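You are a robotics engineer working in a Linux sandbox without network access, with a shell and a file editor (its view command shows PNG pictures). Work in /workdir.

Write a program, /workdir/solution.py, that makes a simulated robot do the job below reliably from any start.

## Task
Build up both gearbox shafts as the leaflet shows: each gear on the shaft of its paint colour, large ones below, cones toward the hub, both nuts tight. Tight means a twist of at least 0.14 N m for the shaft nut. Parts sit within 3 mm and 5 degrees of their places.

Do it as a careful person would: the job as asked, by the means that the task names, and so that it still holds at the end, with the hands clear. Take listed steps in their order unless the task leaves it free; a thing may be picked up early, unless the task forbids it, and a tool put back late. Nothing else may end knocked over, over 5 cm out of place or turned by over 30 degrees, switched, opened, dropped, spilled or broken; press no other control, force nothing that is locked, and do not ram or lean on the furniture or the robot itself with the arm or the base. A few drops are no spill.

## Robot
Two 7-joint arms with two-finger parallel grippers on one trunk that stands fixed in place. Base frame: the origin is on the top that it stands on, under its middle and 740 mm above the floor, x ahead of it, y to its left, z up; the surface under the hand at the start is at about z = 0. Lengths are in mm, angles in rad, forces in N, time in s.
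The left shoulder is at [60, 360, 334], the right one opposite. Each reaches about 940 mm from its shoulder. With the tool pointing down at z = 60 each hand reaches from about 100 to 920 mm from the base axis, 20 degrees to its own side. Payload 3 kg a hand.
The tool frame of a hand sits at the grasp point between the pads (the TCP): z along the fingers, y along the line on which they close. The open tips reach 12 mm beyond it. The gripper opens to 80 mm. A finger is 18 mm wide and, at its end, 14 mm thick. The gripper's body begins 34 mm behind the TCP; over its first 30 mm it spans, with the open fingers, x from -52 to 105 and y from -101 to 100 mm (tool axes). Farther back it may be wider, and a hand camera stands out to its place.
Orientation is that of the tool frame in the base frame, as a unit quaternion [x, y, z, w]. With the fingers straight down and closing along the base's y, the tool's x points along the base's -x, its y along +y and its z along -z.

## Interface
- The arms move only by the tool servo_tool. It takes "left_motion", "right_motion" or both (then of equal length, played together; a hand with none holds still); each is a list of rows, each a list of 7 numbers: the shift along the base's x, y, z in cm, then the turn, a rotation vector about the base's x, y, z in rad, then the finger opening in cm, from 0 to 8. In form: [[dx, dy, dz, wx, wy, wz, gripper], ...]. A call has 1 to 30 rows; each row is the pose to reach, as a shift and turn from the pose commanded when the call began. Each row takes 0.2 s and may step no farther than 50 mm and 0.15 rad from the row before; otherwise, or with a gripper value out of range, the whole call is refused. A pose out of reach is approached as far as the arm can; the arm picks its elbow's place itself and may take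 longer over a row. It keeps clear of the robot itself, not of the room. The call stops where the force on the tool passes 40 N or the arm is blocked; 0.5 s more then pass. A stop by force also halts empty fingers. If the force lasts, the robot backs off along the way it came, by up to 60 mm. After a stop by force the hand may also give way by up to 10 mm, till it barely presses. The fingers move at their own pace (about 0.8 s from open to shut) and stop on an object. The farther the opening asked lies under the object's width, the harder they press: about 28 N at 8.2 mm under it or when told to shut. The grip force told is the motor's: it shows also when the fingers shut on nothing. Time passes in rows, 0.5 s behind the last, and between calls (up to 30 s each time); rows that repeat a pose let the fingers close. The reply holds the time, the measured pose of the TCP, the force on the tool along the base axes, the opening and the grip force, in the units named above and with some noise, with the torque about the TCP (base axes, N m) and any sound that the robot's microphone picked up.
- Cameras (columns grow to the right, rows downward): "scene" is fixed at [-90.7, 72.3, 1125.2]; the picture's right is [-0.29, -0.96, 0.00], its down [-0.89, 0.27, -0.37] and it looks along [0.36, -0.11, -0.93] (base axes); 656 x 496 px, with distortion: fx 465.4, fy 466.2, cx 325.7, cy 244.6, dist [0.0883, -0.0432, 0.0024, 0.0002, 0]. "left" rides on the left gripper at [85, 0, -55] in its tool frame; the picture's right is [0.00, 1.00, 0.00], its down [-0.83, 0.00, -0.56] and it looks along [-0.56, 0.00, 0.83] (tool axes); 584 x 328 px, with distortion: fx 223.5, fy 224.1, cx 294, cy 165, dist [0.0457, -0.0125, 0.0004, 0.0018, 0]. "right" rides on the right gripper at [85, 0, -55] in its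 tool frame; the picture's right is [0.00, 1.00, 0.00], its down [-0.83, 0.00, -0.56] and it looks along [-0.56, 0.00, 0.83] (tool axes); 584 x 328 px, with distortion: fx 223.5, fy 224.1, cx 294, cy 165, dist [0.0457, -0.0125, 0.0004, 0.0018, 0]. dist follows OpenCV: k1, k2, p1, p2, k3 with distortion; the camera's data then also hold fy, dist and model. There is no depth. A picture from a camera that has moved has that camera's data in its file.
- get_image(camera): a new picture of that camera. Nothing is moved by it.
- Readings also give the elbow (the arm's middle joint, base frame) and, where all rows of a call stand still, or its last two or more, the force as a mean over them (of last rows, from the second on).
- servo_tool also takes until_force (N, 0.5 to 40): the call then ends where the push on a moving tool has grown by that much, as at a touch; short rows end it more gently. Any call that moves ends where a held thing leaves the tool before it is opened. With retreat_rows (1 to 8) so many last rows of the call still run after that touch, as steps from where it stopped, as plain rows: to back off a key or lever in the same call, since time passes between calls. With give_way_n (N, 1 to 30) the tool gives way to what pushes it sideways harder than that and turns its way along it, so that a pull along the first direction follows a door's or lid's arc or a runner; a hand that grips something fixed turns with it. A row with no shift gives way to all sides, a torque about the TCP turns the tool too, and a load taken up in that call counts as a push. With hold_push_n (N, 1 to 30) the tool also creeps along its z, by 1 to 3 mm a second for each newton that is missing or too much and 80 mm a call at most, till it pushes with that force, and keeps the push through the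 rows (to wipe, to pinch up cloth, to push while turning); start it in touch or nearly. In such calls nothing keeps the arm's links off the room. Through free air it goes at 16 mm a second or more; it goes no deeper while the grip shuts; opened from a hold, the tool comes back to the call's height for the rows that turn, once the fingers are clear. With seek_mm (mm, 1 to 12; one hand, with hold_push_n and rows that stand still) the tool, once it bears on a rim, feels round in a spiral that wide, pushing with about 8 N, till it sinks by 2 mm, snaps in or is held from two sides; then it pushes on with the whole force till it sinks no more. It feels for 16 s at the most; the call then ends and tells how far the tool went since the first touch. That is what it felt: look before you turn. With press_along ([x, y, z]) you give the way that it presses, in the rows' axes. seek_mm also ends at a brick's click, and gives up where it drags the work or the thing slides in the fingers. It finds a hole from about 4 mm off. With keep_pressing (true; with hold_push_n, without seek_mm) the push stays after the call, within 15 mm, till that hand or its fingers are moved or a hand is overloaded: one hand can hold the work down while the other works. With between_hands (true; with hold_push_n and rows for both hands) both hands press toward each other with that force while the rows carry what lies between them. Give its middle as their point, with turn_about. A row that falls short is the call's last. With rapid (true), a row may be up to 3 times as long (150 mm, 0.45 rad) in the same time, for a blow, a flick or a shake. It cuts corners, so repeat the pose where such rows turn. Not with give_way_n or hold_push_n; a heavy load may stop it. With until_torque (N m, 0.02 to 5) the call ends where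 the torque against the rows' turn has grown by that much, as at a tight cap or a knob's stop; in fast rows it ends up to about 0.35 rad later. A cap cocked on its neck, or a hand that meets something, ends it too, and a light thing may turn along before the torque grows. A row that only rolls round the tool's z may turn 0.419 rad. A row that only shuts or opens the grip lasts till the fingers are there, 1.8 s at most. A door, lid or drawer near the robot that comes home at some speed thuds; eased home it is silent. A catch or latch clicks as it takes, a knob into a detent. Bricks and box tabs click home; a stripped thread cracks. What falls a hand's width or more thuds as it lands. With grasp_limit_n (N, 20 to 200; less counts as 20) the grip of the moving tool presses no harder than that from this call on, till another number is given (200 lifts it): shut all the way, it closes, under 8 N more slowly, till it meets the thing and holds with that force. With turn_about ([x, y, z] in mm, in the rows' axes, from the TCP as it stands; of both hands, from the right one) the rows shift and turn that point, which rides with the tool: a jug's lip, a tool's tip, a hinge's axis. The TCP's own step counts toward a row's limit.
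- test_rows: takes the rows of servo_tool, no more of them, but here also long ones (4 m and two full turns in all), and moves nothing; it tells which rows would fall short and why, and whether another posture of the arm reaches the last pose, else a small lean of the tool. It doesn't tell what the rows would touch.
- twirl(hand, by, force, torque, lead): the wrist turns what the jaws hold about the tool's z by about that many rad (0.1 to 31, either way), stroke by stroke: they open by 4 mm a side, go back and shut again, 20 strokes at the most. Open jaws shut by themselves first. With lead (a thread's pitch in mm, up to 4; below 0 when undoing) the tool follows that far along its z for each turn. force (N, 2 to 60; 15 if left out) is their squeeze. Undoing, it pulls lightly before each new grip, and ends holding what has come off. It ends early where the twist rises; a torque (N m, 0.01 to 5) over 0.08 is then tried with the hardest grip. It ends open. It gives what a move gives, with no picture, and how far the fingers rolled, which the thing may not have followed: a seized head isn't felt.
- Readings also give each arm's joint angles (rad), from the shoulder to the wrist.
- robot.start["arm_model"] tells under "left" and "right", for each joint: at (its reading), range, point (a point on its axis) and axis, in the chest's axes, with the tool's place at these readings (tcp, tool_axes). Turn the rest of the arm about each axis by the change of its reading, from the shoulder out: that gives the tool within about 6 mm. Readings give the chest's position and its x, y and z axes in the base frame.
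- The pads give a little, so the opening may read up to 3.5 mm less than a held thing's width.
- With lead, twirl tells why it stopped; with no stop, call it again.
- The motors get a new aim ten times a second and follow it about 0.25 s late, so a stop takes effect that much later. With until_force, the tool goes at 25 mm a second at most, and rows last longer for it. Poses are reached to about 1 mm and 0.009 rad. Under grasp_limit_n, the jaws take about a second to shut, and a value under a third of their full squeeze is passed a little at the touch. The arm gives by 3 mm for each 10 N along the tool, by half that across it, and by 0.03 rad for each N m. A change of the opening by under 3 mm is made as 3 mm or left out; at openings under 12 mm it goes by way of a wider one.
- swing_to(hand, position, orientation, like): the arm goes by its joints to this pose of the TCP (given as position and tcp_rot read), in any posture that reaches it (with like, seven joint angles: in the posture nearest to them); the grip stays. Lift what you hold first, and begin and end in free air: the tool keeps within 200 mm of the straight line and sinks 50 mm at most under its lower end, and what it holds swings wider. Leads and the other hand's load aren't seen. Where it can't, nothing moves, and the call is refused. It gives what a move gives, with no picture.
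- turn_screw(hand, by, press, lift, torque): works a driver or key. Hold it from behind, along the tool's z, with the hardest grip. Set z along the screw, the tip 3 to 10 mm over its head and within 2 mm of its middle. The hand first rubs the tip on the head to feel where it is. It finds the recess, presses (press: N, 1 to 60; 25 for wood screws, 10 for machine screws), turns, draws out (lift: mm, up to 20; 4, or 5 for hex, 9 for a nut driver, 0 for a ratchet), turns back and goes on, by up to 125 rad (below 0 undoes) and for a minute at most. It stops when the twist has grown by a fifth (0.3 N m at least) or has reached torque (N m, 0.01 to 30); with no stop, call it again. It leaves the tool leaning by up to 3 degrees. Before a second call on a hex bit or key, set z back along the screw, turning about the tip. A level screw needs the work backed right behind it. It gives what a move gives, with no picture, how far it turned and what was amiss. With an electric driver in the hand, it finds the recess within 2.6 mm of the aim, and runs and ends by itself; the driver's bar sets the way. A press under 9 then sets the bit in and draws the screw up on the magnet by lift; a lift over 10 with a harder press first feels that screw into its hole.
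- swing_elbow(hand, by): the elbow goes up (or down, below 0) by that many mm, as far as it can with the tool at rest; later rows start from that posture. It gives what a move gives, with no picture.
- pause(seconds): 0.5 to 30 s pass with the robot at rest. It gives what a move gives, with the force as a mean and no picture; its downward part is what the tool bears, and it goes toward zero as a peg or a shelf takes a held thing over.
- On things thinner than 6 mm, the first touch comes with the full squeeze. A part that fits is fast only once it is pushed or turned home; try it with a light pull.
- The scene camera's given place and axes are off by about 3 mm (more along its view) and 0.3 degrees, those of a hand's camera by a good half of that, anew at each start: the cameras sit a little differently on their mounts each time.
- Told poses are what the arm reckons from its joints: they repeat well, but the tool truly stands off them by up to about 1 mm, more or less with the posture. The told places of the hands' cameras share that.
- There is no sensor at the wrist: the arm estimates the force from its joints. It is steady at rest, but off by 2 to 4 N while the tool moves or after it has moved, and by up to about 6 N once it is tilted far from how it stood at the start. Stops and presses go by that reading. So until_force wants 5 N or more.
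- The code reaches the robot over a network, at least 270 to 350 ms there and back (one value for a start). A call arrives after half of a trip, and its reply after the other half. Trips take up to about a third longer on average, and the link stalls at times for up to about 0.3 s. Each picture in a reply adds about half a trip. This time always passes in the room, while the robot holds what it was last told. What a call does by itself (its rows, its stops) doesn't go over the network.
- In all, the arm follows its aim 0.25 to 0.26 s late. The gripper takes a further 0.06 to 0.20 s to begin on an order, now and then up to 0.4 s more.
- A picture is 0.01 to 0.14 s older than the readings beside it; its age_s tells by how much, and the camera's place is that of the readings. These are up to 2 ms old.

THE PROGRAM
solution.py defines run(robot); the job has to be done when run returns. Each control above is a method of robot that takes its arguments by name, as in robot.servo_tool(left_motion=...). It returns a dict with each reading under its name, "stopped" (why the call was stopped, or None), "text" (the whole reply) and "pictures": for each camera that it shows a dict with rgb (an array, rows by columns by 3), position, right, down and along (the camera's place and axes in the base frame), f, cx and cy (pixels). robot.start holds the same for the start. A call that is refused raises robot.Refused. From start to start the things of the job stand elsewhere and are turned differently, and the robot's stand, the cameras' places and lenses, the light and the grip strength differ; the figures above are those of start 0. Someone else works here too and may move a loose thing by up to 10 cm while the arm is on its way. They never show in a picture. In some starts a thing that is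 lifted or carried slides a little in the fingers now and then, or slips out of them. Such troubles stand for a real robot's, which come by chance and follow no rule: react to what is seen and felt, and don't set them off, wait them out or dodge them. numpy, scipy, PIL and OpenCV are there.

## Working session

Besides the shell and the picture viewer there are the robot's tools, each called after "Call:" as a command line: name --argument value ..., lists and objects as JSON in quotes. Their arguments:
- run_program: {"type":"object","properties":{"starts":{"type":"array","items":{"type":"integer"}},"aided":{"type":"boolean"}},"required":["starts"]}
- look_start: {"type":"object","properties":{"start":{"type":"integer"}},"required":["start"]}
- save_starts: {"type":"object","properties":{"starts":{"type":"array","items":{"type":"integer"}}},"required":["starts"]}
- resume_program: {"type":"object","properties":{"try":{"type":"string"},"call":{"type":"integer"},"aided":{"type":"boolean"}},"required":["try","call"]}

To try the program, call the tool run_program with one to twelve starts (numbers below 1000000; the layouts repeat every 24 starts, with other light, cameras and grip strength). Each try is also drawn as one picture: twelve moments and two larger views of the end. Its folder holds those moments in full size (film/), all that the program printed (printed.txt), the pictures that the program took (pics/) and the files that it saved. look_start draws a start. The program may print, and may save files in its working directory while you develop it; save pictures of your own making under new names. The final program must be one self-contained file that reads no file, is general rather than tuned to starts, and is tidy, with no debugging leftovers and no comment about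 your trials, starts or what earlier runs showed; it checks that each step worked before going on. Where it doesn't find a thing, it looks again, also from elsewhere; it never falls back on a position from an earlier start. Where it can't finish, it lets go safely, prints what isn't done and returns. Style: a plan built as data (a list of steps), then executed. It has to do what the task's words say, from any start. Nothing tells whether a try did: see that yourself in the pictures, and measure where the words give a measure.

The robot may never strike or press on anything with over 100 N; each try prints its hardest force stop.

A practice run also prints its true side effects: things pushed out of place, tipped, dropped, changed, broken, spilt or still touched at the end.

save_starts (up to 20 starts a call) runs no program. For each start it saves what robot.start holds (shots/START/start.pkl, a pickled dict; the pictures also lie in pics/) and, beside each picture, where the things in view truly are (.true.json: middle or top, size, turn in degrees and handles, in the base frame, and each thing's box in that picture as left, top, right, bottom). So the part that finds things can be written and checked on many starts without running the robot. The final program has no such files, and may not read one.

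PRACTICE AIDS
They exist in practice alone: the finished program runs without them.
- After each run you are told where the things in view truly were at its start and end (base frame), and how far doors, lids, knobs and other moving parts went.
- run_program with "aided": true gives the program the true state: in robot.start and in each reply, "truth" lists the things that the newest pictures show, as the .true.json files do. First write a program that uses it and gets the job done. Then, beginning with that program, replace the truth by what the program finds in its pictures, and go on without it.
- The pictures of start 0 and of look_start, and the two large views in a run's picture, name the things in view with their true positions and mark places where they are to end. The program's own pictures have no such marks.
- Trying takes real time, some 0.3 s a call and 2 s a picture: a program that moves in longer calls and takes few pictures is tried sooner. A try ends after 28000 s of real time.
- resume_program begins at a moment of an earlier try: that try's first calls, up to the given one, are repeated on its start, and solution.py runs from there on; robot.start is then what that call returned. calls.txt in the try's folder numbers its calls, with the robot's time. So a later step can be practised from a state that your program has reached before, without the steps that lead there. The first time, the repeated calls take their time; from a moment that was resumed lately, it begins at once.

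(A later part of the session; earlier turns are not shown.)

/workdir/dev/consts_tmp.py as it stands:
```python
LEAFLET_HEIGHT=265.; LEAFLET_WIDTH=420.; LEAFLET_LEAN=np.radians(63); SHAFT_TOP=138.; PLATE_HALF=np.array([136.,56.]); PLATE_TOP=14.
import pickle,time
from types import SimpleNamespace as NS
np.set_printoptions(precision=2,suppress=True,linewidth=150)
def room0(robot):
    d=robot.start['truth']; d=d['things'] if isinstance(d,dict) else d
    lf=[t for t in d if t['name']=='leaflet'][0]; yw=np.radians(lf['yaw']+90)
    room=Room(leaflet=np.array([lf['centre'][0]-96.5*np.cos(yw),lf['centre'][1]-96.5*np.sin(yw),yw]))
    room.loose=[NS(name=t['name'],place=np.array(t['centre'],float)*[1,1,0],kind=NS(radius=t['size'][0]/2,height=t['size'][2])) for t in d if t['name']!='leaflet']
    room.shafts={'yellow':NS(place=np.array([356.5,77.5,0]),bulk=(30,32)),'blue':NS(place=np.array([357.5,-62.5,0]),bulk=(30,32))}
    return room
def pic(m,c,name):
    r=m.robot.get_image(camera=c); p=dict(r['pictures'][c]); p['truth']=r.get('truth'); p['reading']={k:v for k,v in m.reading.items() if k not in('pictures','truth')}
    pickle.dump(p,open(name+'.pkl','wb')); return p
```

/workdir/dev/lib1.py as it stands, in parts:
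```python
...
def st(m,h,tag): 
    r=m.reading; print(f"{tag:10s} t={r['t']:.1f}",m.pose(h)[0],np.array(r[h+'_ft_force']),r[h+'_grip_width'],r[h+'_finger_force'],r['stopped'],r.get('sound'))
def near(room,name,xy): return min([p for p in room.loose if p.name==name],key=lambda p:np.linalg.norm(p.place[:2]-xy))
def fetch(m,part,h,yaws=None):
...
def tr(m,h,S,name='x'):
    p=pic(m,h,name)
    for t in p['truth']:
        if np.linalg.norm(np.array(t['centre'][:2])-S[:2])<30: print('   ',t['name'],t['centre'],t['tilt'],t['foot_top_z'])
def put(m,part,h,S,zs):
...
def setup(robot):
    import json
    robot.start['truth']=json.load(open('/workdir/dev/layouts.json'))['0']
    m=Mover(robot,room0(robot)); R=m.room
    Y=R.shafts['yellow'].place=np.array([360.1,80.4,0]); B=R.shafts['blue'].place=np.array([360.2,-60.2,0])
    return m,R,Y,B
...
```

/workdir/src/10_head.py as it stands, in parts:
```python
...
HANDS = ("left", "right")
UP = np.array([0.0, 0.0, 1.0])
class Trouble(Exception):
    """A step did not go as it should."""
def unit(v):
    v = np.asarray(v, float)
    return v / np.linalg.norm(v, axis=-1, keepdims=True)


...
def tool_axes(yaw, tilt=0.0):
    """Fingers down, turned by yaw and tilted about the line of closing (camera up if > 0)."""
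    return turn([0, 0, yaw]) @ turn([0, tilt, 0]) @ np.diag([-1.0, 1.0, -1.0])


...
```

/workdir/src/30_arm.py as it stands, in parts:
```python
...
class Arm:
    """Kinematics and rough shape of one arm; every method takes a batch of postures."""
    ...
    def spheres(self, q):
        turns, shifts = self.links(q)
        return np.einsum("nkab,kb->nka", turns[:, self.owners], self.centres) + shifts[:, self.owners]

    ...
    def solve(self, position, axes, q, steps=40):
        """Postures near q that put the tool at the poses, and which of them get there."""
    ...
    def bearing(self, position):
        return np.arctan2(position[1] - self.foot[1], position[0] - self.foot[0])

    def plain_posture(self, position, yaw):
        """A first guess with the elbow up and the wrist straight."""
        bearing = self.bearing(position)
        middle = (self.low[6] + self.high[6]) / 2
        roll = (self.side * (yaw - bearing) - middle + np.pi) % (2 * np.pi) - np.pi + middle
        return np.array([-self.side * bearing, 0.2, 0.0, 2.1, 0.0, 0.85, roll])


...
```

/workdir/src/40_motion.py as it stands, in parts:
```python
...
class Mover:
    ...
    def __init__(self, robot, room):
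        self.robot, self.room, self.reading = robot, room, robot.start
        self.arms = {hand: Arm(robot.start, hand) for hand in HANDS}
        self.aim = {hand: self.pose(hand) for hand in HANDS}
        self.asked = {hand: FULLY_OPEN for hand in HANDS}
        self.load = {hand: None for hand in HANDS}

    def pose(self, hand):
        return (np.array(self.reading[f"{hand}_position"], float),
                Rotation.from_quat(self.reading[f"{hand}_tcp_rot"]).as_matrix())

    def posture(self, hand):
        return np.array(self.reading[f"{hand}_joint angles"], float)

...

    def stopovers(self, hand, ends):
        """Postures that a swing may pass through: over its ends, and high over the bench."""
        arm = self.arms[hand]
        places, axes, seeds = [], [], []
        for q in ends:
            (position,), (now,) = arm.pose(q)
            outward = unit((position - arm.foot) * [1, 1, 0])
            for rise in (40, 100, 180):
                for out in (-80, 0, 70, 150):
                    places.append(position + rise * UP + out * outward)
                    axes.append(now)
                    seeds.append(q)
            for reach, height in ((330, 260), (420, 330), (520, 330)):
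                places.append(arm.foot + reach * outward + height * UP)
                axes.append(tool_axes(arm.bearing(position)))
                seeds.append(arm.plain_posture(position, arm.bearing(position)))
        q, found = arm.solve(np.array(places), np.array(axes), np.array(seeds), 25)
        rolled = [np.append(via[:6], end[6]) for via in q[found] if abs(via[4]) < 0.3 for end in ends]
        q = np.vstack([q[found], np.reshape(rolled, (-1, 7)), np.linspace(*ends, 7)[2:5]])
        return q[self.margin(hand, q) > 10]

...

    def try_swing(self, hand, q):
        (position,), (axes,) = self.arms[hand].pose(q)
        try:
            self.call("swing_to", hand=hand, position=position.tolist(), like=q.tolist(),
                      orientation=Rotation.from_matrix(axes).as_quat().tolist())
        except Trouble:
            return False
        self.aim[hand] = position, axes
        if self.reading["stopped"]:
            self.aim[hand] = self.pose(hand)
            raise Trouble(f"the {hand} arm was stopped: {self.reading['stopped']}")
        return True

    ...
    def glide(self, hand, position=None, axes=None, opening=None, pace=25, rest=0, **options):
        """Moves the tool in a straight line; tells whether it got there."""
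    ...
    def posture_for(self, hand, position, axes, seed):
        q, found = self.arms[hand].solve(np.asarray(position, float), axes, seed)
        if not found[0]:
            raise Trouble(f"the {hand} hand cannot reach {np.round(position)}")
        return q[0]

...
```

Call:
resume_program --try "018_start0" --call 74 --aided true

```text
start 0: the program crashed; ended at 215 s after 57 calls; force stops 0; side effects: none; picture: runs/019_start0/film.png
truly, at the start (base frame, mm): ball bearing middle [132.0, 10.0, 7.0], turned 157.0 degrees; large yellow marked gear middle [381.0, 264.0, 14.0], turned 29.0 degrees; brass synchro ring middle [268.0, 225.0, 4.0], turned 156.0 degrees; synchro hub middle [594.0, 287.0, 11.0], turned -64.0 degrees; brass synchro ring middle [524.0, 33.0, 4.0], turned 161.0 degrees; small yellow marked gear middle [239.0, -451.0, 14.0], turned -46.0 degrees; ball bearing middle [553.0, -340.0, 7.0], turned -122.0 degrees; large blue marked gear middle [404.0, -253.0, 14.0], turned 43.0 degrees; brass synchro ring middle [259.0, -3.0, 4.0], turned -120.0 degrees; synchro hub middle [296.0, -249.0, 11.0], turned 114.0 degrees; brass synchro ring middle [142.0, -260.0, 4.0], turned -113.0 degrees; small blue marked gear middle [155.0, 248.0, 14.0], turned -137.0 degrees; shaft nut middle [509.0, -39.0, 7.0], turned -142.0 degrees; shaft nut middle [208.0, -89.0, 7.0], turned -22.0 degrees; leaflet middle [677.0, -20.0, 133.0], turned -88.0 degrees
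truly, at the end (base frame, mm): ball bearing middle [132.0, 10.0, 7.0], turned 157.0 degrees; large yellow marked gear middle [360.0, 80.0, 68.0], turned 46.0 degrees; synchro hub middle [360.0, 80.0, 88.0], turned -47.0 degrees; brass synchro ring middle [360.0, 80.0, 99.0], turned 118.0 degrees; small yellow marked gear middle [239.0, -451.0, 14.0], turned -46.0 degrees; large blue marked gear middle [404.0, -253.0, 14.0], turned 43.0 degrees; brass synchro ring middle [259.0, -3.0, 4.0], turned -120.0 degrees; synchro hub middle [296.0, -249.0, 11.0], turned 114.0 degrees; brass synchro ring middle [142.0, -260.0, 4.0], turned -113.0 degrees; small blue marked gear middle [155.0, 248.0, 14.0], turned -137.0 degrees; shaft nut middle [509.0, -39.0, 7.0], turned -142.0 degrees; shaft nut middle [208.0, -89.0, 7.0], turned -22.0 degrees; leaflet middle [677.0, -20.0, 133.0], turned -88.0 degrees
  brass synchro ring [360.0, 81.0, 77.0] 0 [73.0, 81.0]
    synchro hub [360.0, 80.0, 88.0] 0 [77.0, 99.0]
    ball bearing [360.0, 80.0, 47.0] 0 [40.0, 54.0]
probe      t=190.6 [360.3  80.2 111.7] [-1.3  1.9 -0.6] 29.8 0.0 stopped in row 7 (left hand): the force on the tool changed by as much as was asked; the commanded pose now lies on the row's line, as far along as the tool got None
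brass synchro ring left 0.0 16.40980860893204
down       t=198.2 [524.1  32.9  13.7] [-2.2 -0.6 -0.2] 62.8 0.1 None None
shut       t=200.2 [524.1  32.9  13.7] [-2.2 -0.5 -0.1] 47.2 27.5 None None
lift       t=202.0 [523.9  33.2  73.6] [-1.  -0.6  0.2] 47.2 28.6 None None
over       t=205.5 [360.1  80.4 163.2] [-2.  -2.  -0.4] 47.2 27.5 None None
    large yellow marked gear [360.0, 80.0, 68.0] 0 [54.0, 81.0]
    brass synchro ring [360.0, 81.0, 77.0] 0 [73.0, 81.0]
    synchro hub [360.0, 80.0, 88.0] 0 [77.0, 99.0]
    brass synchro ring [360.0, 80.0, 154.0] 0 [150.0, 158.0]
    ball bearing [360.0, 80.0, 47.0] 0 [40.0, 54.0]
b120       t=208.5 [360.1  80.3 133.5] [ 0.3 -1.5  0.5] 47.2 28.0 None None
b106       t=210.3 [360.3  79.7 119. ] [-0.3  0.8 -1.2] 47.2 27.9 None None
    large yellow marked gear [360.0, 80.0, 68.0] 0 [54.0, 81.0]
    brass synchro ring [360.0, 81.0, 77.0] 0 [73.0, 81.0]
    synchro hub [360.0, 80.0, 88.0] 0 [77.0, 99.0]
    brass synchro ring [360.0, 80.0, 110.0] 0 [105.0, 114.0]
    ball bearing [360.0, 80.0, 47.0] 0 [40.0, 54.0]
open       t=212.5 [360.3  79.7 119.1] [-0.3  0.8 -0.8] 63.2 0.1 None None
    large yellow marked gear [360.0, 80.0, 68.0] 0 [54.0, 81.0]
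    brass synchro ring [360.0, 81.0, 77.0] 0 [73.0, 81.0]
    synchro hub [360.0, 80.0, 88.0] 0 [77.0, 99.0]
    brass synchro ring [360.0, 80.0, 99.0] 0 [95.0, 103.0]
    ball bearing [360.0, 80.0, 47.0] 0 [40.0, 54.0]
Traceback (most recent call last):
  File "solution.py", line 440, in run
    p=near(R,name,xy); fetch(m,p,h); put(m,p,h,Y,zs)
                       ~~~~~^^^^^^^
  File "solution.py", line 392, in fetch
    _,h,(tilt,yaw),q,g=choose(m,part,[h],yaws); print(part.name,h,np.degrees(yaw),g)
                       ~~~~~~^^^^^^^^^^^^^^^^^
  File "solution.py", line 386, in choose
    return max(out,key=lambda c:c[0])
ValueError: max() iterable argument is empty
```

```bash
cd /workdir && tail -3 runs/019_start0/calls.txt && python - <<'EOF'
s=open('src/40_motion.py').read()
a=s.index('    def stopovers'); b=s.index('    def try_swing')
s=s[:a]+'''    def stopovers(self, hand, ends, count):
        """Clear postures that a swing may pass through: over its ends, and scattered between them."""
        arm = self.arms[hand]
        places, axes, seeds = [], [], []
        for q in ends:
            (position,), (now,) = arm.pose(q)
            outward = unit((position - arm.foot) * [1, 1, 0])
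            for rise in (40, 100, 180):
                for out in (-80, 0, 70, 150):
                    places.append(position + rise * UP + out * outward)
                    axes.append(now)
                    seeds.append(q)
        q, found = arm.solve(np.array(places), np.array(axes), np.array(seeds), 20)
        share = np.clip(self.random.uniform(-0.3, 1.3, (count, 3)), 0, 1)[:, [0, 1, 1, 1, 2, 2, 2]]
        scattered = (ends[0] + share * (ends[1] - ends[0])
                     + self.random.uniform(0, 1, (count, 1)) * [0, -0.6, 0, -0.4, 0, 0, 0]
                     + self.random.normal(size=(count, 7)) * [0.25, 0.2, 0.2, 0.2, 0.2, 0.25, 0.3])
        q = np.vstack([q[found], scattered])
        return q[(self.margin(hand, q) > 15) & (arm.pose(q)[1][:, 2, 2] < -0.6)]

    def swing_is_clear(self, hand, start, end):
        share = np.linspace(0, 1, max(8, int(np.abs(end - start).max() / 0.04)))
        q = start + share[:, None] * (end - start)
        path, axes = self.arms[hand].pose(q)
        line = path[0] + share[:, None] * (path[-1] - path[0])
        if np.linalg.norm(path - line, axis=1).max() > 180 or path[:, 2].min() < line[:, 2].min() - 20:
            return False
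        if self.load[hand] is not None and axes[:, 2, 2].max() > -0.6:
            return False
        margin = self.margin(hand, q)
        travelled = np.linalg.norm(path - path[0], axis=1), np.linalg.norm(path - path[-1], axis=1)
        wanted = np.minimum(margin[0] - 3 + 0.1 * travelled[0], margin[-1] - 3 + 0.1 * travelled[1])
        return bool((margin >= np.minimum(wanted, 15)).all())

    def route(self, hand, nodes, barred):
        """The shortest chain of clear swings from the first node to the second, or None."""
        cost = np.linalg.norm((nodes[:, None] - nodes) * [1.5, 1.5, 1, 1, 0.7, 0.7, 0.4], axis=-1)
        cost = 0.8 + cost + 0.15 * cost ** 2
        cleared = set()
        for _ in range(250):
            toward = dijkstra(cost, indices=1, return_predecessors=True)[1]
            chain = [0]
            while chain[-1] > 1 or chain == [0]:
                chain.append(toward[chain[-1]])
            if chain[-1] < 0:
                break
            for a, b in zip(chain, chain[1:]):
                refused = any(np.allclose(nodes[[a, b]], pair, atol=0.05) for pair in barred)
                if (a, b) not in cleared and (refused or not self.swing_is_clear(hand, nodes[a], nodes[b])):
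                    cost[a, b] = cost[b, a] = 0
                    break
                cleared.add((a, b))
            else:
                return nodes[chain]
        return None

    def swing(self, hand, goal):
        """Goes by the joints to a posture, round whatever is in the way."""
        barred = []
        for count in (0, 100, 200, 200, 400, 400):
            nodes = np.array([self.posture(hand), goal])
            if np.abs(nodes[0] - goal).max() < 0.02:
                return
            if count:
                nodes = np.vstack([nodes, self.stopovers(hand, nodes, count)])
            chain = self.route(hand, nodes, barred)
            if chain is None:
                continue
            for q in chain[1:]:
                if not self.try_swing(hand, q):
                    barred.append(np.array([self.posture(hand), q]))
                    break
            else:
                return
        raise Trouble(f"the {hand} arm finds no clear way")

'''+s[b:]
s=s.replace("        self.load = {hand: None for hand in HANDS}\n","        self.load = {hand: None for hand in HANDS}\n        self.random = np.random.default_rng(0)\n")
open('src/40_motion.py','w').write(s)
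EOF
cat > dev/e12.py <<'EOF'
def probe(m,h,Y,op,z0,z1):
    m.glide(h,Y+z0*UP,opening=op,rest=3)
    m.glide(h,Y+z1*UP,pace=3,until_force=10); st(m,h,'probe'); m.glide(h,Y+195*UP)
def run(robot):
    m,R,Y,B=setup(robot)
    p=near(R,'small yellow marked gear',(0,0)); h='right'; t0=time.time(); fetch(m,p,h); print(m.posture(h)); put(m,p,h,Y,(125,112,102)); print(time.time()-t0)
    probe(m,h,Y,30,155,125)
    p=near(R,'shaft nut',(208,-89)); h='left'; fetch(m,p,h,np.radians(-22+60*np.arange(6)+30))
    a=m.arms[h]; yaw=a.bearing(Y); top=Y+165*UP
    m.swing(h,m.posture_for(h,top+25*UP,tool_axes(yaw),a.plain_posture(top,yaw)))
    m.glide(h,top,tool_axes(yaw),rest=2); st(m,h,'over'); tr(m,h,Y,'nut_over')
EOF
cat src/10_head.py dev/consts_tmp.py src/30_arm.py src/40_motion.py dev/lib1.py dev/e12.py > solution.py
```

```text
129 212.5 s servo_tool
130 214.3 s servo_tool
131 214.7 s get_image
```

Call:
resume_program --try "019_start0" --call 130 --aided true

```text
start 0: the program crashed; ended at 240 s after 15 calls; force stops 0; side effects: gs small0 is still touched; picture: runs/020_start0/film.png
truly, at the start (base frame, mm): ball bearing middle [132.0, 10.0, 7.0], turned 157.0 degrees; large yellow marked gear middle [381.0, 264.0, 14.0], turned 29.0 degrees; brass synchro ring middle [268.0, 225.0, 4.0], turned 156.0 degrees; synchro hub middle [594.0, 287.0, 11.0], turned -64.0 degrees; brass synchro ring middle [524.0, 33.0, 4.0], turned 161.0 degrees; small yellow marked gear middle [239.0, -451.0, 14.0], turned -46.0 degrees; ball bearing middle [553.0, -340.0, 7.0], turned -122.0 degrees; large blue marked gear middle [404.0, -253.0, 14.0], turned 43.0 degrees; brass synchro ring middle [259.0, -3.0, 4.0], turned -120.0 degrees; synchro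 hub middle [296.0, -249.0, 11.0], turned 114.0 degrees; brass synchro ring middle [142.0, -260.0, 4.0], turned -113.0 degrees; small blue marked gear middle [155.0, 248.0, 14.0], turned -137.0 degrees; shaft nut middle [509.0, -39.0, 7.0], turned -142.0 degrees; shaft nut middle [208.0, -89.0, 7.0], turned -22.0 degrees; leaflet middle [677.0, -20.0, 133.0], turned -88.0 degrees
truly, at the end (base frame, mm): ball bearing middle [132.0, 10.0, 7.0], turned 157.0 degrees; large yellow marked gear middle [360.0, 80.0, 68.0], turned 46.0 degrees; synchro hub middle [360.0, 80.0, 88.0], turned -52.0 degrees; brass synchro ring middle [360.0, 80.0, 99.0], turned 118.0 degrees; small yellow marked gear middle [442.0, -383.0, 117.0], turned -61.0 degrees; large blue marked gear middle [404.0, -253.0, 14.0], turned 43.0 degrees; brass synchro ring middle [259.0, -3.0, 4.0], turned -120.0 degrees; synchro hub middle [296.0, -249.0, 11.0], turned 114.0 degrees; brass synchro ring middle [142.0, -260.0, 4.0], turned -113.0 degrees; small blue marked gear middle [155.0, 248.0, 14.0], turned -137.0 degrees; shaft nut middle [509.0, -39.0, 7.0], turned -142.0 degrees; shaft nut middle [208.0, -89.0, 7.0], turned -22.0 degrees; leaflet middle [677.0, -20.0, 133.0], turned -88.0 degrees
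small yellow marked gear right 14.999999999999998 14.002377915640526
down       t=231.2 [ 238.7 -451.2   26.3] [-2.2  1.5 -1.2] 76.4 0.0 None None
shut       t=233.1 [ 238.7 -451.1   26.2] [-2.3  1.3 -1.3] 59.6 27.7 None None
lift       t=235.2 [ 238.2 -450.8   86.4] [-0.9 -0.7 -3.6] 59.6 27.8 None None
[ 0.56  0.15 -1.22  2.84 -2.61 -0.29  1.71]
Traceback (most recent call last):
  File "solution.py", line 453, in run
    p=near(R,'small yellow marked gear',(0,0)); h='right'; t0=time.time(); fetch(m,p,h); print(m.posture(h)); put(m,p,h,Y,(125,112,102)); print(time.time()-t0)
                                                                                                              ~~~^^^^^^^^^^^^^^^^^^^^^^^
  File "solution.py", line 424, in put
    m.swing(h,m.posture_for(h,top+25*UP,tool_axes(yaw),a.plain_posture(top,yaw)))
    ~~~~~~~^^^^^^^^^^^^^^^^^^^^^^^^^^^^^^^^^^^^^^^^^^^^^^^^^^^^^^^^^^^^^^^^^^^^^^
  File "solution.py", line 339, in swing
    raise Trouble(f"the {hand} arm finds no clear way")
<run_path>.Trouble: the right arm finds no clear way
```

```bash
cd /workdir && tail -16 runs/020_start0/calls.txt; cat >> dev/consts_tmp.py <<'EOF'
def verbose(m):
    ts=m.try_swing; rt=m.route; cl=m.call
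    def try_swing(h,q):
        ok=ts(h,q); print('   swing',h,q,m.arms[h].pose(q)[0][0].round(),ok,(m.posture(h)-q) if ok else ''); return ok
    def route(h,nodes,barred):
        t=time.time(); c=rt(h,nodes,barred); print('   route',len(nodes),None if c is None else len(c),round(time.time()-t,2),m.margin(h,nodes[:2])); return c
    def call(control,**k):
        try: return cl(control,**k)
        except Trouble as e: print('   !!',e); raise
    m.try_swing=try_swing; m.route=route; m.call=call
EOF
sed -i 's/    m,R,Y,B=setup(robot)/    m,R,Y,B=setup(robot); verbose(m)/' dev/e12.py
cat src/10_head.py dev/consts_tmp.py src/30_arm.py src/40_motion.py dev/lib1.py dev/e12.py > solution.py
```

```text
125 205.8 s get_image
126 208.5 s servo_tool
127 210.3 s servo_tool
128 210.7 s get_image
129 212.7 s servo_tool
130 214.5 s servo_tool
131 217.1 s swing_to
132 219.8 s swing_to
133 223.8 s swing_to
134 226.8 s swing_to
135 228.3 s servo_tool
136 228.6 s get_image
137 231.2 s servo_tool
138 233.1 s servo_tool
139 235.2 s servo_tool
140 238.9 s swing_to
```

Call:
resume_program --try "019_start0" --call 130 --aided true

```text
start 0: the program crashed; ended at 281 s after 33 calls; force stops 0; side effects: none; picture: runs/021_start0/film.png
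truly, at the start (base frame, mm): ball bearing middle [132.0, 10.0, 7.0], turned 157.0 degrees; large yellow marked gear middle [381.0, 264.0, 14.0], turned 29.0 degrees; brass synchro ring middle [268.0, 225.0, 4.0], turned 156.0 degrees; synchro hub middle [594.0, 287.0, 11.0], turned -64.0 degrees; brass synchro ring middle [524.0, 33.0, 4.0], turned 161.0 degrees; small yellow marked gear middle [239.0, -451.0, 14.0], turned -46.0 degrees; ball bearing middle [553.0, -340.0, 7.0], turned -122.0 degrees; large blue marked gear middle [404.0, -253.0, 14.0], turned 43.0 degrees; brass synchro ring middle [259.0, -3.0, 4.0], turned -120.0 degrees; synchro hub middle [296.0, -249.0, 11.0], turned 114.0 degrees; brass synchro ring middle [142.0, -260.0, 4.0], turned -113.0 degrees; small blue marked gear middle [155.0, 248.0, 14.0], turned -137.0 degrees; shaft nut middle [509.0, -39.0, 7.0], turned -142.0 degrees; shaft nut middle [208.0, -89.0, 7.0], turned -22.0 degrees; leaflet middle [677.0, -20.0, 133.0], turned -88.0 degrees
truly, at the end (base frame, mm): ball bearing middle [132.0, 10.0, 7.0], turned 157.0 degrees; large blue marked gear middle [404.0, -253.0, 14.0], turned 43.0 degrees; brass synchro ring middle [259.0, -3.0, 4.0], turned -120.0 degrees; synchro hub middle [296.0, -249.0, 11.0], turned 114.0 degrees; brass synchro ring middle [142.0, -260.0, 4.0], turned -113.0 degrees; small blue marked gear middle [155.0, 248.0, 14.0], turned -137.0 degrees; shaft nut middle [250.0, -40.0, 13.0], turned 101.0 degrees; leaflet middle [677.0, -20.0, 133.0], turned -88.0 degrees
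8.0] 0 [77.0, 99.0]
    brass synchro ring [360.0, 80.0, 99.0] 0 [95.0, 103.0]
open       t=249.9 [360.3  80.3 150.3] [-0.8  1.6  0.7] 76.0 0.1 None None
    large yellow marked gear [360.0, 80.0, 68.0] 0 [54.0, 81.0]
    synchro hub [360.0, 80.0, 88.0] 0 [77.0, 99.0]
    brass synchro ring [360.0, 80.0, 99.0] 0 [95.0, 103.0]
23.589624404907227
probe      t=256.9 [359.9  80.3 125. ] [-1.   0.7 -1. ] 29.6 0.1 None None
   route 2 None 0.0 [ 79.38 149.94]
   route 111 3 0.02 [ 79.38 149.94]
   swing right [-0.11  0.22  0.05  2.41 -0.07  0.9   0.07] [ 473. -391.  105.] True [ 0.01 -0.   -0.01  0.    0.   -0.01 -0.  ]
   swing right [-1.2  -0.2   0.    2.2   0.    1.14  0.  ] [ 237. -817.  368.] True [ 0.  0. -0. -0.  0.  0. -0.]
shaft nut left 248.0 28.06627553517906
   route 2 None 0.0 [149.56  44.7 ]
   route 95 3 0.17 [149.56  44.7 ]
   swing left [ 0.02 -0.33  0.15  2.3  -0.02  0.45 -0.8 ] [617. 265. 485.] True [-0.01 -0.    0.01 -0.   -0.01  0.    0.02]
   swing left [ 1.25  0.3  -0.    2.48  0.    0.36 -0.7 ] [208. -89.  76.] True [-0.04  0.    0.03 -0.   -0.03  0.    0.01]
down       t=274.1 [208.4 -88.6  15.1] [-1.3 -2.4 -0.7] 41.2 0.0 None None
shut       t=275.5 [208.4 -88.7  15.2] [-1.2 -2.4 -0.6] 23.6 27.9 None None
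lift       t=277.3 [207.9 -89.1  75.5] [-1.5 -2.9 -3.2] 23.6 27.8 None None
   route 2 None 0.01 [45.29 49.  ]
   route 90 3 0.02 [45.29 49.  ]
   swing left [ 1.18  0.19  0.07  2.49 -0.02  0.47 -0.69] [208. -90. 116.] True [-0.01  0.    0.01 -0.   -0.    0.    0.  ]
Traceback (most recent call last):
  File "solution.py", line 467, in run
    m.swing(h,m.posture_for(h,top+25*UP,tool_axes(yaw),a.plain_posture(top,yaw)))
    ~~~~~~~^^^^^^^^^^^^^^^^^^^^^^^^^^^^^^^^^^^^^^^^^^^^^^^^^^^^^^^^^^^^^^^^^^^^^^
  File "solution.py", line 344, in swing
    if not self.try_swing(hand, q):
           ~~~~~~~~~~~~~~^^^^^^^^^
  File "solution.py", line 60, in try_swing
    ok=ts(h,q); print('   swing',h,q,m.arms[h].pose(q)[0][0].round(),ok,(m.posture(h)-q) if ok else ''); return ok
  File "solution.py", line 361, in try_swing
    raise Trouble(f"the {hand} arm was stopped: {self.reading['stopped']}")
<run_path>.Trouble: the left arm was stopped: stopped (left hand): the held thing left the tool; the commanded pose is now the measured one
```

```bash
cd /workdir && cut -c1-190 runs/021_start0/printed.txt | head -60; tail -36 runs/021_start0/calls.txt | tr '\n' ';'
```

```text
   route 2 None 0.0 [ 79.63 149.86]
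   route 93 3 0.02 [ 79.63 149.86]
   swing left [-0.17 -0.32  0.11  2.45 -0.14  0.79  0.22] [539. 404. 345.] True [-0.  0. -0. -0. -0.  0.  0.]
   swing left [-1.2  -0.2   0.    2.2   0.    1.14  0.  ] [237. 817. 368.] True [ 0.   -0.   -0.    0.   -0.    0.    0.01]
small yellow marked gear right 14.999999999999998 14.002377915640526
   route 2 None 0.0 [150.04  14.  ]
   route 60 3 0.02 [150.04  14.  ]
   swing right [-0.58 -0.24 -0.64  2.54 -1.58  0.35  1.37] [ 263. -831.  297.] True [-0.01  0.    0.   -0.    0.01 -0.   -0.01]
   swing right [ 0.33  0.12 -0.93  2.81 -2.79 -0.27  1.94] [ 239. -451.   86.] True [ 0.3   0.06 -0.39  0.05  0.29 -0.02 -0.37]
down       t=230.1 [ 239.3 -451.1   77.8] [-1.   1.4 -0.3] 76.4 0.2 stopped in row 2 (right hand): the arm was blocked (arm near the robot's body); the commanded pose is now the measured one
shut       t=231.7 [ 239.3 -451.    77.6] [-1.   1.3 -0.1] 0.0 21.9 None None
lift       t=233.2 [ 239.1 -451.    85.7] [-1.9  0.8  0. ] 0.0 21.8 None None
[ 0.62  0.18 -1.32  2.86 -2.49 -0.29  1.56]
   route 2 None 0.0 [13.59 35.  ]
   route 73 3 0.02 [13.59 35.  ]
   swing right [ 0.86  0.04 -0.5   2.48 -0.46  0.44  0.25] [ 539. -183.  197.] True [ 0.02 -0.   -0.01  0.   -0.01 -0.    0.01]
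   swing right [ 0.97  0.14 -0.    2.26 -0.    0.74  0.  ] [360.  80. 201.] True [-0.04  0.    0.03  0.   -0.01 -0.01  0.  ]
over       t=242.1 [360.4  80.6 176.3] [-0.6  2.6  0.6] 0.0 21.7 None None
    large yellow marked gear [360.0, 80.0, 68.0] 0 [54.0, 81.0]
    synchro hub [360.0, 80.0, 88.0] 0 [77.0, 99.0]
    brass synchro ring [360.0, 80.0, 99.0] 0 [95.0, 103.0]
b125       t=244.9 [360.2  80.4 151.1] [-0.6  2.3  1.5] 0.0 22.7 None None
b112       t=246.7 [360.2  80.4 150.5] [-7.6 -7.7 29.1] 0.0 21.9 None None
    large yellow marked gear [360.0, 80.0, 68.0] 0 [54.0, 81.0]
    synchro hub [360.0, 80.0, 88.0] 0 [77.0, 99.0]
    brass synchro ring [360.0, 80.0, 99.0] 0 [95.0, 103.0]
open       t=249.9 [360.3  80.3 150.3] [-0.8  1.6  0.7] 76.0 0.1 None None
    large yellow marked gear [360.0, 80.0, 68.0] 0 [54.0, 81.0]
    synchro hub [360.0, 80.0, 88.0] 0 [77.0, 99.0]
    brass synchro ring [360.0, 80.0, 99.0] 0 [95.0, 103.0]
23.589624404907227
probe      t=256.9 [359.9  80.3 125. ] [-1.   0.7 -1. ] 29.6 0.1 None None
   route 2 None 0.0 [ 79.38 149.94]
   route 111 3 0.02 [ 79.38 149.94]
   swing right [-0.11  0.22  0.05  2.41 -0.07  0.9   0.07] [ 473. -391.  105.] True [ 0.01 -0.   -0.01  0.    0.   -0.01 -0.  ]
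   swing right [-1.2  -0.2   0.    2.2   0.    1.14  0.  ] [ 237. -817.  368.] True [ 0.  0. -0. -0.  0.  0. -0.]
shaft nut left 248.0 28.06627553517906
   route 2 None 0.0 [149.56  44.7 ]
   route 95 3 0.17 [149.56  44.7 ]
   swing left [ 0.02 -0.33  0.15  2.3  -0.02  0.45 -0.8 ] [617. 265. 485.] True [-0.01 -0.    0.01 -0.   -0.01  0.    0.02]
   swing left [ 1.25  0.3  -0.    2.48  0.    0.36 -0.7 ] [208. -89.  76.] True [-0.04  0.    0.03 -0.   -0.03  0.    0.01]
down       t=274.1 [208.4 -88.6  15.1] [-1.3 -2.4 -0.7] 41.2 0.0 None None
shut       t=275.5 [208.4 -88.7  15.2] [-1.2 -2.4 -0.6] 23.6 27.9 None None
lift       t=277.3 [207.9 -89.1  75.5] [-1.5 -2.9 -3.2] 23.6 27.8 None None
   route 2 None 0.01 [45.29 49.  ]
   route 90 3 0.02 [45.29 49.  ]
   swing left [ 1.18  0.19  0.07  2.49 -0.02  0.47 -0.69] [208. -90. 116.] True [-0.01  0.    0.01 -0.   -0.    0.    0.  ]
Traceback (most recent call last):
  File "solution.py", line 467, in run
    m.swing(h,m.posture_for(h,top+25*UP,tool_axes(yaw),a.plain_posture(top,yaw)))
    ~~~~~~~^^^^^^^^^^^^^^^^^^^^^^^^^^^^^^^^^^^^^^^^^^^^^^^^^^^^^^^^^^^^^^^^^^^^^^
  File "solution.py", line 344, in swing
    if not self.try_swing(hand, q):
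           ~~~~~~~~~~~~~~^^^^^^^^^
  File "solution.py", line 60, in try_swing
    ok=ts(h,q); print('   swing',h,q,m.arms[h].pose(q)[0][0].round(),ok,(m.posture(h)-q) if ok else ''); return ok
128 210.7 s get_image;129 212.5 s servo_tool;130 214.5 s servo_tool;131 217.3 s swing_to;132 219.9 s swing_to;133 224.0 s swing_to;134 227.0 s swing_to;135 228.4 s servo_tool;136 228.7 s get_image;137 230.1 s servo_tool;138 231.7 s servo_tool;139 233.2 s servo_tool;140 237.1 s swing_to;141 239.7 s swing_to;142 242.1 s servo_tool;143 242.4 s get_image;144 244.9 s servo_tool;145 246.7 s servo_tool;146 247.1 s get_image;147 249.9 s servo_tool;148 251.6 s servo_tool;149 252.0 s get_image;150 254.0 s servo_tool;151 256.9 s servo_tool;152 258.3 s servo_tool;153 261.1 s swing_to;154 264.0 s swing_to;155 267.3 s swing_to;156 270.3 s swing_to;157 271.9 s servo_tool;158 272.2 s get_image;159 274.1 s servo_tool;160 275.5 s servo_tool;161 277.3 s servo_tool;162 278.6 s swing_to;163 280.4 s swing_to;
```

View /workdir/runs/021_start0/film.png

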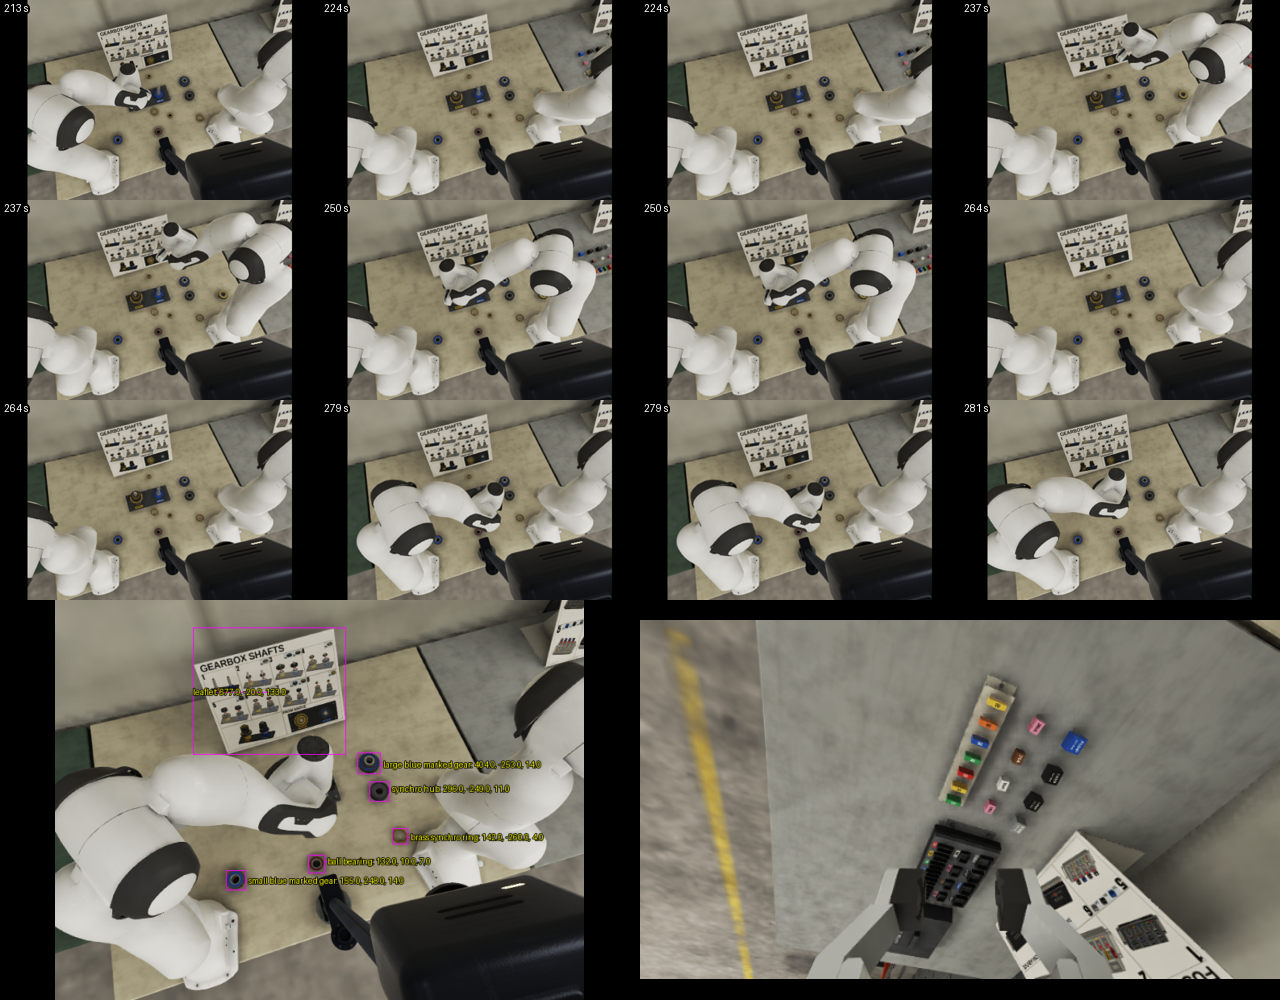

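```bash
cd /workdir && cat > dev/t4.py <<'EOF'
import json,numpy as np
L=json.load(open('dev/layouts.json'))
rows=[]
for s,d in L.items():
    for t in d:
        if t['name']=='leaflet': continue
        x,y=t['centre'][:2]; sg=np.sign(y); own=np.hypot(x-60,y-360*sg); oth=np.hypot(x-60,y+360*sg)
        if own<310 and oth>700: rows.append((round(own),round(oth),round(np.degrees(np.arctan2(abs(y)-360,x-60))),s,t['name'][:12]))
for r in sorted(rows): print(r,end='; ')
print(len(rows))
rows=[]
for s,d in L.items():
    for t in d:
        if t['name']=='leaflet': continue
        x,y=t['centre'][:2]; sg=np.sign(y); own=np.hypot(x-60,y-360*sg); oth=np.hypot(x-60,y+360*sg)
        if x<160 and oth<=700: rows.append((x,y,round(own),round(oth),s,t['name'][:12]))
for r in sorted(rows): print(r,end='; ')
EOF
python dev/t4.py
```

```text
(120, 725, -2, '20', 'brass synchr'); (129, 725, -3, '2', 'large blue m'); (136, 789, 26, '21', 'brass synchr'); (142, 816, 38, '3', 'brass synchr'); (143, 722, -5, '17', 'brass synchr'); (152, 716, -8, '23', 'brass synchr'); (159, 780, 16, '22', 'small yellow'); (178, 710, -10, '1', 'synchro hub'); (180, 867, 51, '2', 'brass synchr'); (180, 875, 56, '7', 'large yellow'); (180, 882, 60, '8', 'small blue m'); (181, 873, 54, '6', 'brass synchr'); (186, 881, 56, '12', 'brass synchr'); (198, 739, -2, '1', 'ball bearing'); (200, 741, -2, '12', 'synchro hub'); (201, 831, 27, '0', 'small yellow'); (203, 775, 8, '8', 'ball bearing'); (206, 732, -5, '6', 'shaft nut'); (209, 715, -10, '9', 'brass synchr'); (211, 822, 22, '19', 'small blue m'); (211, 909, 60, '22', 'ball bearing'); (222, 900, 49, '15', 'brass synchr'); (225, 770, 4, '11', 'brass synchr'); (227, 703, -13, '14', 'brass synchr'); (227, 708, -12, '16', 'ball bearing'); (227, 869, 35, '14', 'large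 yellow'); (229, 839, 24, '6', 'synchro hub'); (230, 736, -5, '7', 'brass synchr'); (233, 855, 28, '11', 'ball bearing'); (240, 775, 4, '9', 'brass synchr'); (245, 740, -5, '2', 'synchro hub'); (252, 797, 8, '7', 'synchro hub'); (253, 902, 40, '17', 'brass synchr'); (255, 771, 2, '15', 'small blue m'); (260, 859, 24, '3', 'brass synchr'); (263, 978, 77, '19', 'synchro hub'); (266, 706, -14, '20', 'synchro hub'); (266, 839, 17, '15', 'brass synchr'); (267, 805, 9, '4', 'large yellow'); (271, 747, -5, '18', 'brass synchr'); (273, 766, -1, '18', 'shaft nut'); (273, 778, 2, '1', 'shaft nut'); (276, 808, 8, '21', 'shaft nut'); (277, 793, 5, '2', 'shaft nut'); (279, 871, 24, '1', 'small yellow'); (292, 869, 21, '16', 'brass synchr'); (296, 861, 18, '17', 'shaft nut'); (297, 716, -13, '16', 'synchro hub'); (298, 924, 35, '7', 'brass synchr'); (305, 962, 46, '13', 'ball bearing'); (306, 979, 52, '22', 'brass synchr'); (307, 804, 4, '16', 'synchro hub'); (308, 779, -1, '12', 'brass synchr'); (309, 713, -14, '5', 'synchro hub'); 54
(74.0, 120.0, 240, 480, '22', 'brass synchr'); (94.0, -192.0, 171, 553, '4', 'small yellow'); (95.0, 0.0, 35, 35, '8', 'brass synchr'); (102.0, -63.0, 300, 425, '16', 'brass synchr'); (103.0, 222.0, 145, 584, '4', 'small blue m'); (107.0, 177.0, 189, 539, '2', 'brass synchr'); (119.0, -134.0, 234, 498, '19', 'brass synchr'); (126.0, -242.0, 135, 606, '9', 'ball bearing'); (132.0, 10.0, 357, 377, '0', 'ball bearing'); (132.0, 169.0, 204, 534, '19', 'ball bearing'); (142.0, -260.0, 129, 625, '0', 'brass synchr'); (152.0, -127.0, 251, 496, '13', 'small yellow'); (153.0, -119.0, 258, 488, '22', 'ball bearing'); (153.0, 92.0, 284, 461, '8', 'ball bearing'); (153.0, 130.0, 248, 499, '15', 'brass synchr'); (154.0, -243.0, 150, 610, '8', 'synchro hub'); (154.0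, -143.0, 236, 512, '23', 'synchro hub'); (155.0, -108.0, 269, 478, '4', 'brass synchr'); (155.0, 248.0, 147, 615, '0', 'small blue m'); (156.0, -31.0, 343, 403, '19', 'synchro hub'); (158.0, 63.0, 313, 434, '5', 'large yellow'); (159.0, 234.0, 160, 602, '18', 'brass synchr'); 
```

```bash
cd /workdir && cat > dev/t5.py <<'EOF'
import json,pickle,time,sys
for f in ('src/10_head.py','dev/consts_tmp.py','src/30_arm.py'): exec(open(f).read())
st=pickle.load(open('shots/0/start.pkl','rb')); arms={h:Arm(st,h) for h in HANDS}; a=arms['left']
def own(q):
    S=a.spheres(q); end=a.owners>=5; near=a.owners<=2
    d=np.linalg.norm(S[0][end][:,None]-S[0][near][None],axis=-1)-a.radii[end][:,None]-a.radii[near]
    i,j=np.unravel_index(d.argmin(),d.shape); return round(d.min()),int(a.owners[end][i]),int(a.owners[near][j])
def ik(pos,R,q5,seed):
    def res(x):
        q=np.insert(x,4,q5); p,M=a.pose(q); return np.r_[(p[0]-pos)/300,Rotation.from_matrix(M[0]@R.T).as_rotvec()]
    r=least_squares(res,np.delete(seed,4)); return np.insert(r.x,4,q5),r.cost<1e-8
for r in (180,200,240,290):
  for z in (14,74):
    for q5 in (2.7,2.55,2.3,-2.55,-2.7):
        b=np.radians(50); pos=a.foot+[r*np.cos(b),r*np.sin(b),z]
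        out=[]
        for dy in (0,np.pi):
            q,ok=ik(pos,tool_axes(b+dy),q5,np.array([-b,0.3,0,2.8,q5,-0.3,dy-q5])); q[6]=(q[6]+0.785+np.pi)%(2*np.pi)-np.pi-0.785
            out.append((q,ok,own(q)))
        print(r,z,out[0][0],out[0][1],out[0][2],'| cam out q7',out[1][0][6].round(2),out[1][2])
EOF
python dev/t5.py
```

```text
180 14 [-0.63  0.33 -0.03  2.83  2.7   0.02 -2.48] True (-4, 7, 0) | cam out q7 0.66 (64, 6, 0)
180 14 [-0.5   0.32 -0.08  2.86  2.55  0.05 -2.26] True (-4, 7, 0) | cam out q7 0.88 (64, 6, 0)
180 14 [-0.13  0.32 -0.32  2.92  2.3   0.13 -1.86] True (-4, 7, 0) | cam out q7 1.28 (59, 6, 2)
180 14 [-1.24  0.32  0.08  2.86 -2.55  0.05  2.26] True (-4, 7, 0) | cam out q7 -0.88 (64, 6, 0)
180 14 [-1.11  0.33  0.03  2.83 -2.7   0.02 -3.8 ] True (-4, 7, 0) | cam out q7 -0.66 (64, 6, 0)
180 74 [-1.57  0.11  0.88  2.88  2.7  -0.2  -2.53] True (5, 7, 0) | cam out q7 0.61 (43, 6, 1)
180 74 [-1.74  0.13  1.11  2.91  2.55 -0.21 -2.32] True (5, 7, 0) | cam out q7 0.82 (32, 6, 1)
180 74 [-1.96  0.17  1.41  2.96  2.3  -0.22 -2.  ] True (5, 7, 0) | cam out q7 1.15 (6, 5, 1)
180 74 [-0.01  0.13 -1.11  2.91 -2.55 -0.21  2.32] True (5, 7, 0) | cam out q7 -0.82 (32, 6, 2)
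180 74 [-0.18  0.11 -0.88  2.88 -2.7  -0.2  -3.76] True (5, 7, 0) | cam out q7 -0.61 (43, 6, 2)
200 14 [-0.72  0.35  0.03  2.77  2.7  -0.03 -2.52] True (16, 7, 0) | cam out q7 0.62 (84, 6, 0)
200 14 [-0.64  0.34  0.01  2.8   2.55 -0.01 -2.3 ] True (16, 7, 0) | cam out q7 0.84 (84, 6, 0)
200 14 [-0.39  0.32 -0.13  2.86  2.3   0.06 -1.94] True (16, 7, 0) | cam out q7 1.2 (82, 5, 1)
200 14 [-1.11  0.34 -0.01  2.8  -2.55 -0.01  2.3 ] True (16, 7, 0) | cam out q7 -0.84 (84, 6, 0)
200 14 [-1.03  0.35 -0.03  2.77 -2.7  -0.03 -3.77] True (16, 7, 0) | cam out q7 -0.62 (84, 6, 0)
200 74 [-1.45  0.15  0.74  2.82  2.7  -0.23 -2.55] True (25, 7, 0) | cam out q7 0.59 (69, 6, 1)
200 74 [-1.61  0.16  0.95  2.85  2.55 -0.24 -2.36] True (25, 7, 0) | cam out q7 0.79 (59, 6, 1)
200 74 [-1.83  0.21  1.24  2.9   2.3  -0.26 -2.04] True (22, 5, 1) | cam out q7 1.1 (22, 5, 1)
200 74 [-0.14  0.16 -0.95  2.85 -2.55 -0.24 -3.93] True (25, 7, 0) | cam out q7 -0.79 (59, 6, 2)
200 74 [-0.3   0.15 -0.74  2.82 -2.7  -0.23 -3.73] True (25, 7, 0) | cam out q7 -0.59 (69, 6, 2)
240 14 [-0.85  0.39  0.12  2.65  2.7  -0.11 -2.57] True (56, 7, 0) | cam out q7 0.57 (123, 5, 2)
240 14 [-0.84  0.39  0.15  2.67  2.55 -0.1  -2.37] True (56, 7, 0) | cam out q7 0.77 (120, 5, 2)
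240 14 [-0.77  0.37  0.16  2.73  2.3  -0.08 -2.05] True (56, 7, 0) | cam out q7 1.09 (112, 5, 2)
240 14 [-0.91  0.39 -0.15  2.67 -2.55 -0.1  -3.91] True (56, 7, 0) | cam out q7 -0.77 (120, 5, 2)
240 14 [-0.89  0.39 -0.12  2.65 -2.7  -0.11 -3.71] True (56, 7, 0) | cam out q7 -0.57 (123, 5, 2)
240 74 [-1.34  0.22  0.6   2.7   2.7  -0.29 -2.59] True (65, 7, 0) | cam out q7 0.55 (115, 6, 1)
240 74 [-1.48  0.24  0.78  2.72  2.55 -0.3  -2.41] True (65, 7, 0) | cam out q7 0.73 (105, 6, 1)
240 74 [-1.69  0.29  1.05  2.77  2.3  -0.34 -2.12] True (63, 5, 1) | cam out q7 1.02 (63, 5, 1)
240 74 [-0.27  0.24 -0.78  2.72 -2.55 -0.3  -3.87] True (65, 7, 0) | cam out q7 -0.73 (105, 6, 2)
240 74 [-0.41  0.22 -0.6   2.69 -2.7  -0.29 -3.69] True (65, 7, 0) | cam out q7 -0.55 (115, 6, 2)
290 14 [-0.97  0.46  0.21  2.49  2.7  -0.22 -2.62] True (106, 7, 0) | cam out q7 0.52 (143, 5, 2)
290 14 [-1.    0.46  0.27  2.51  2.55 -0.22 -2.44] True (106, 7, 0) | cam out q7 0.7 (140, 5, 2)
290 14 [-1.06  0.46  0.38  2.56  2.3  -0.22 -2.15] True (106, 7, 0) | cam out q7 0.99 (134, 5, 2)
290 14 [-0.75  0.46 -0.27  2.51 -2.55 -0.22 -3.84] True (106, 7, 0) | cam out q7 -0.7 (140, 5, 2)
290 14 [-0.78  0.46 -0.21  2.49 -2.7  -0.22 -3.67] True (106, 7, 0) | cam out q7 -0.52 (143, 5, 2)
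290 74 [-1.28  0.31  0.52  2.53  2.7  -0.37 -2.63] True (115, 7, 0) | cam out q7 0.51 (138, 5, 2)
290 74 [-1.41  0.34  0.69  2.55  2.55 -0.39 -2.46] True (115, 7, 0) | cam out q7 0.68 (135, 5, 2)
290 74 [-1.62  0.4   0.94  2.6   2.3  -0.43 -2.19] True (115, 7, 0) | cam out q7 0.95 (116, 5, 1)
290 74 [-0.33  0.34 -0.69  2.55 -2.55 -0.39 -3.82] True (115, 7, 0) | cam out q7 -0.68 (135, 5, 2)
290 74 [-0.47  0.31 -0.52  2.53 -2.7  -0.37 -3.65] True (115, 7, 0) | cam out q7 -0.51 (138, 5, 2)
```

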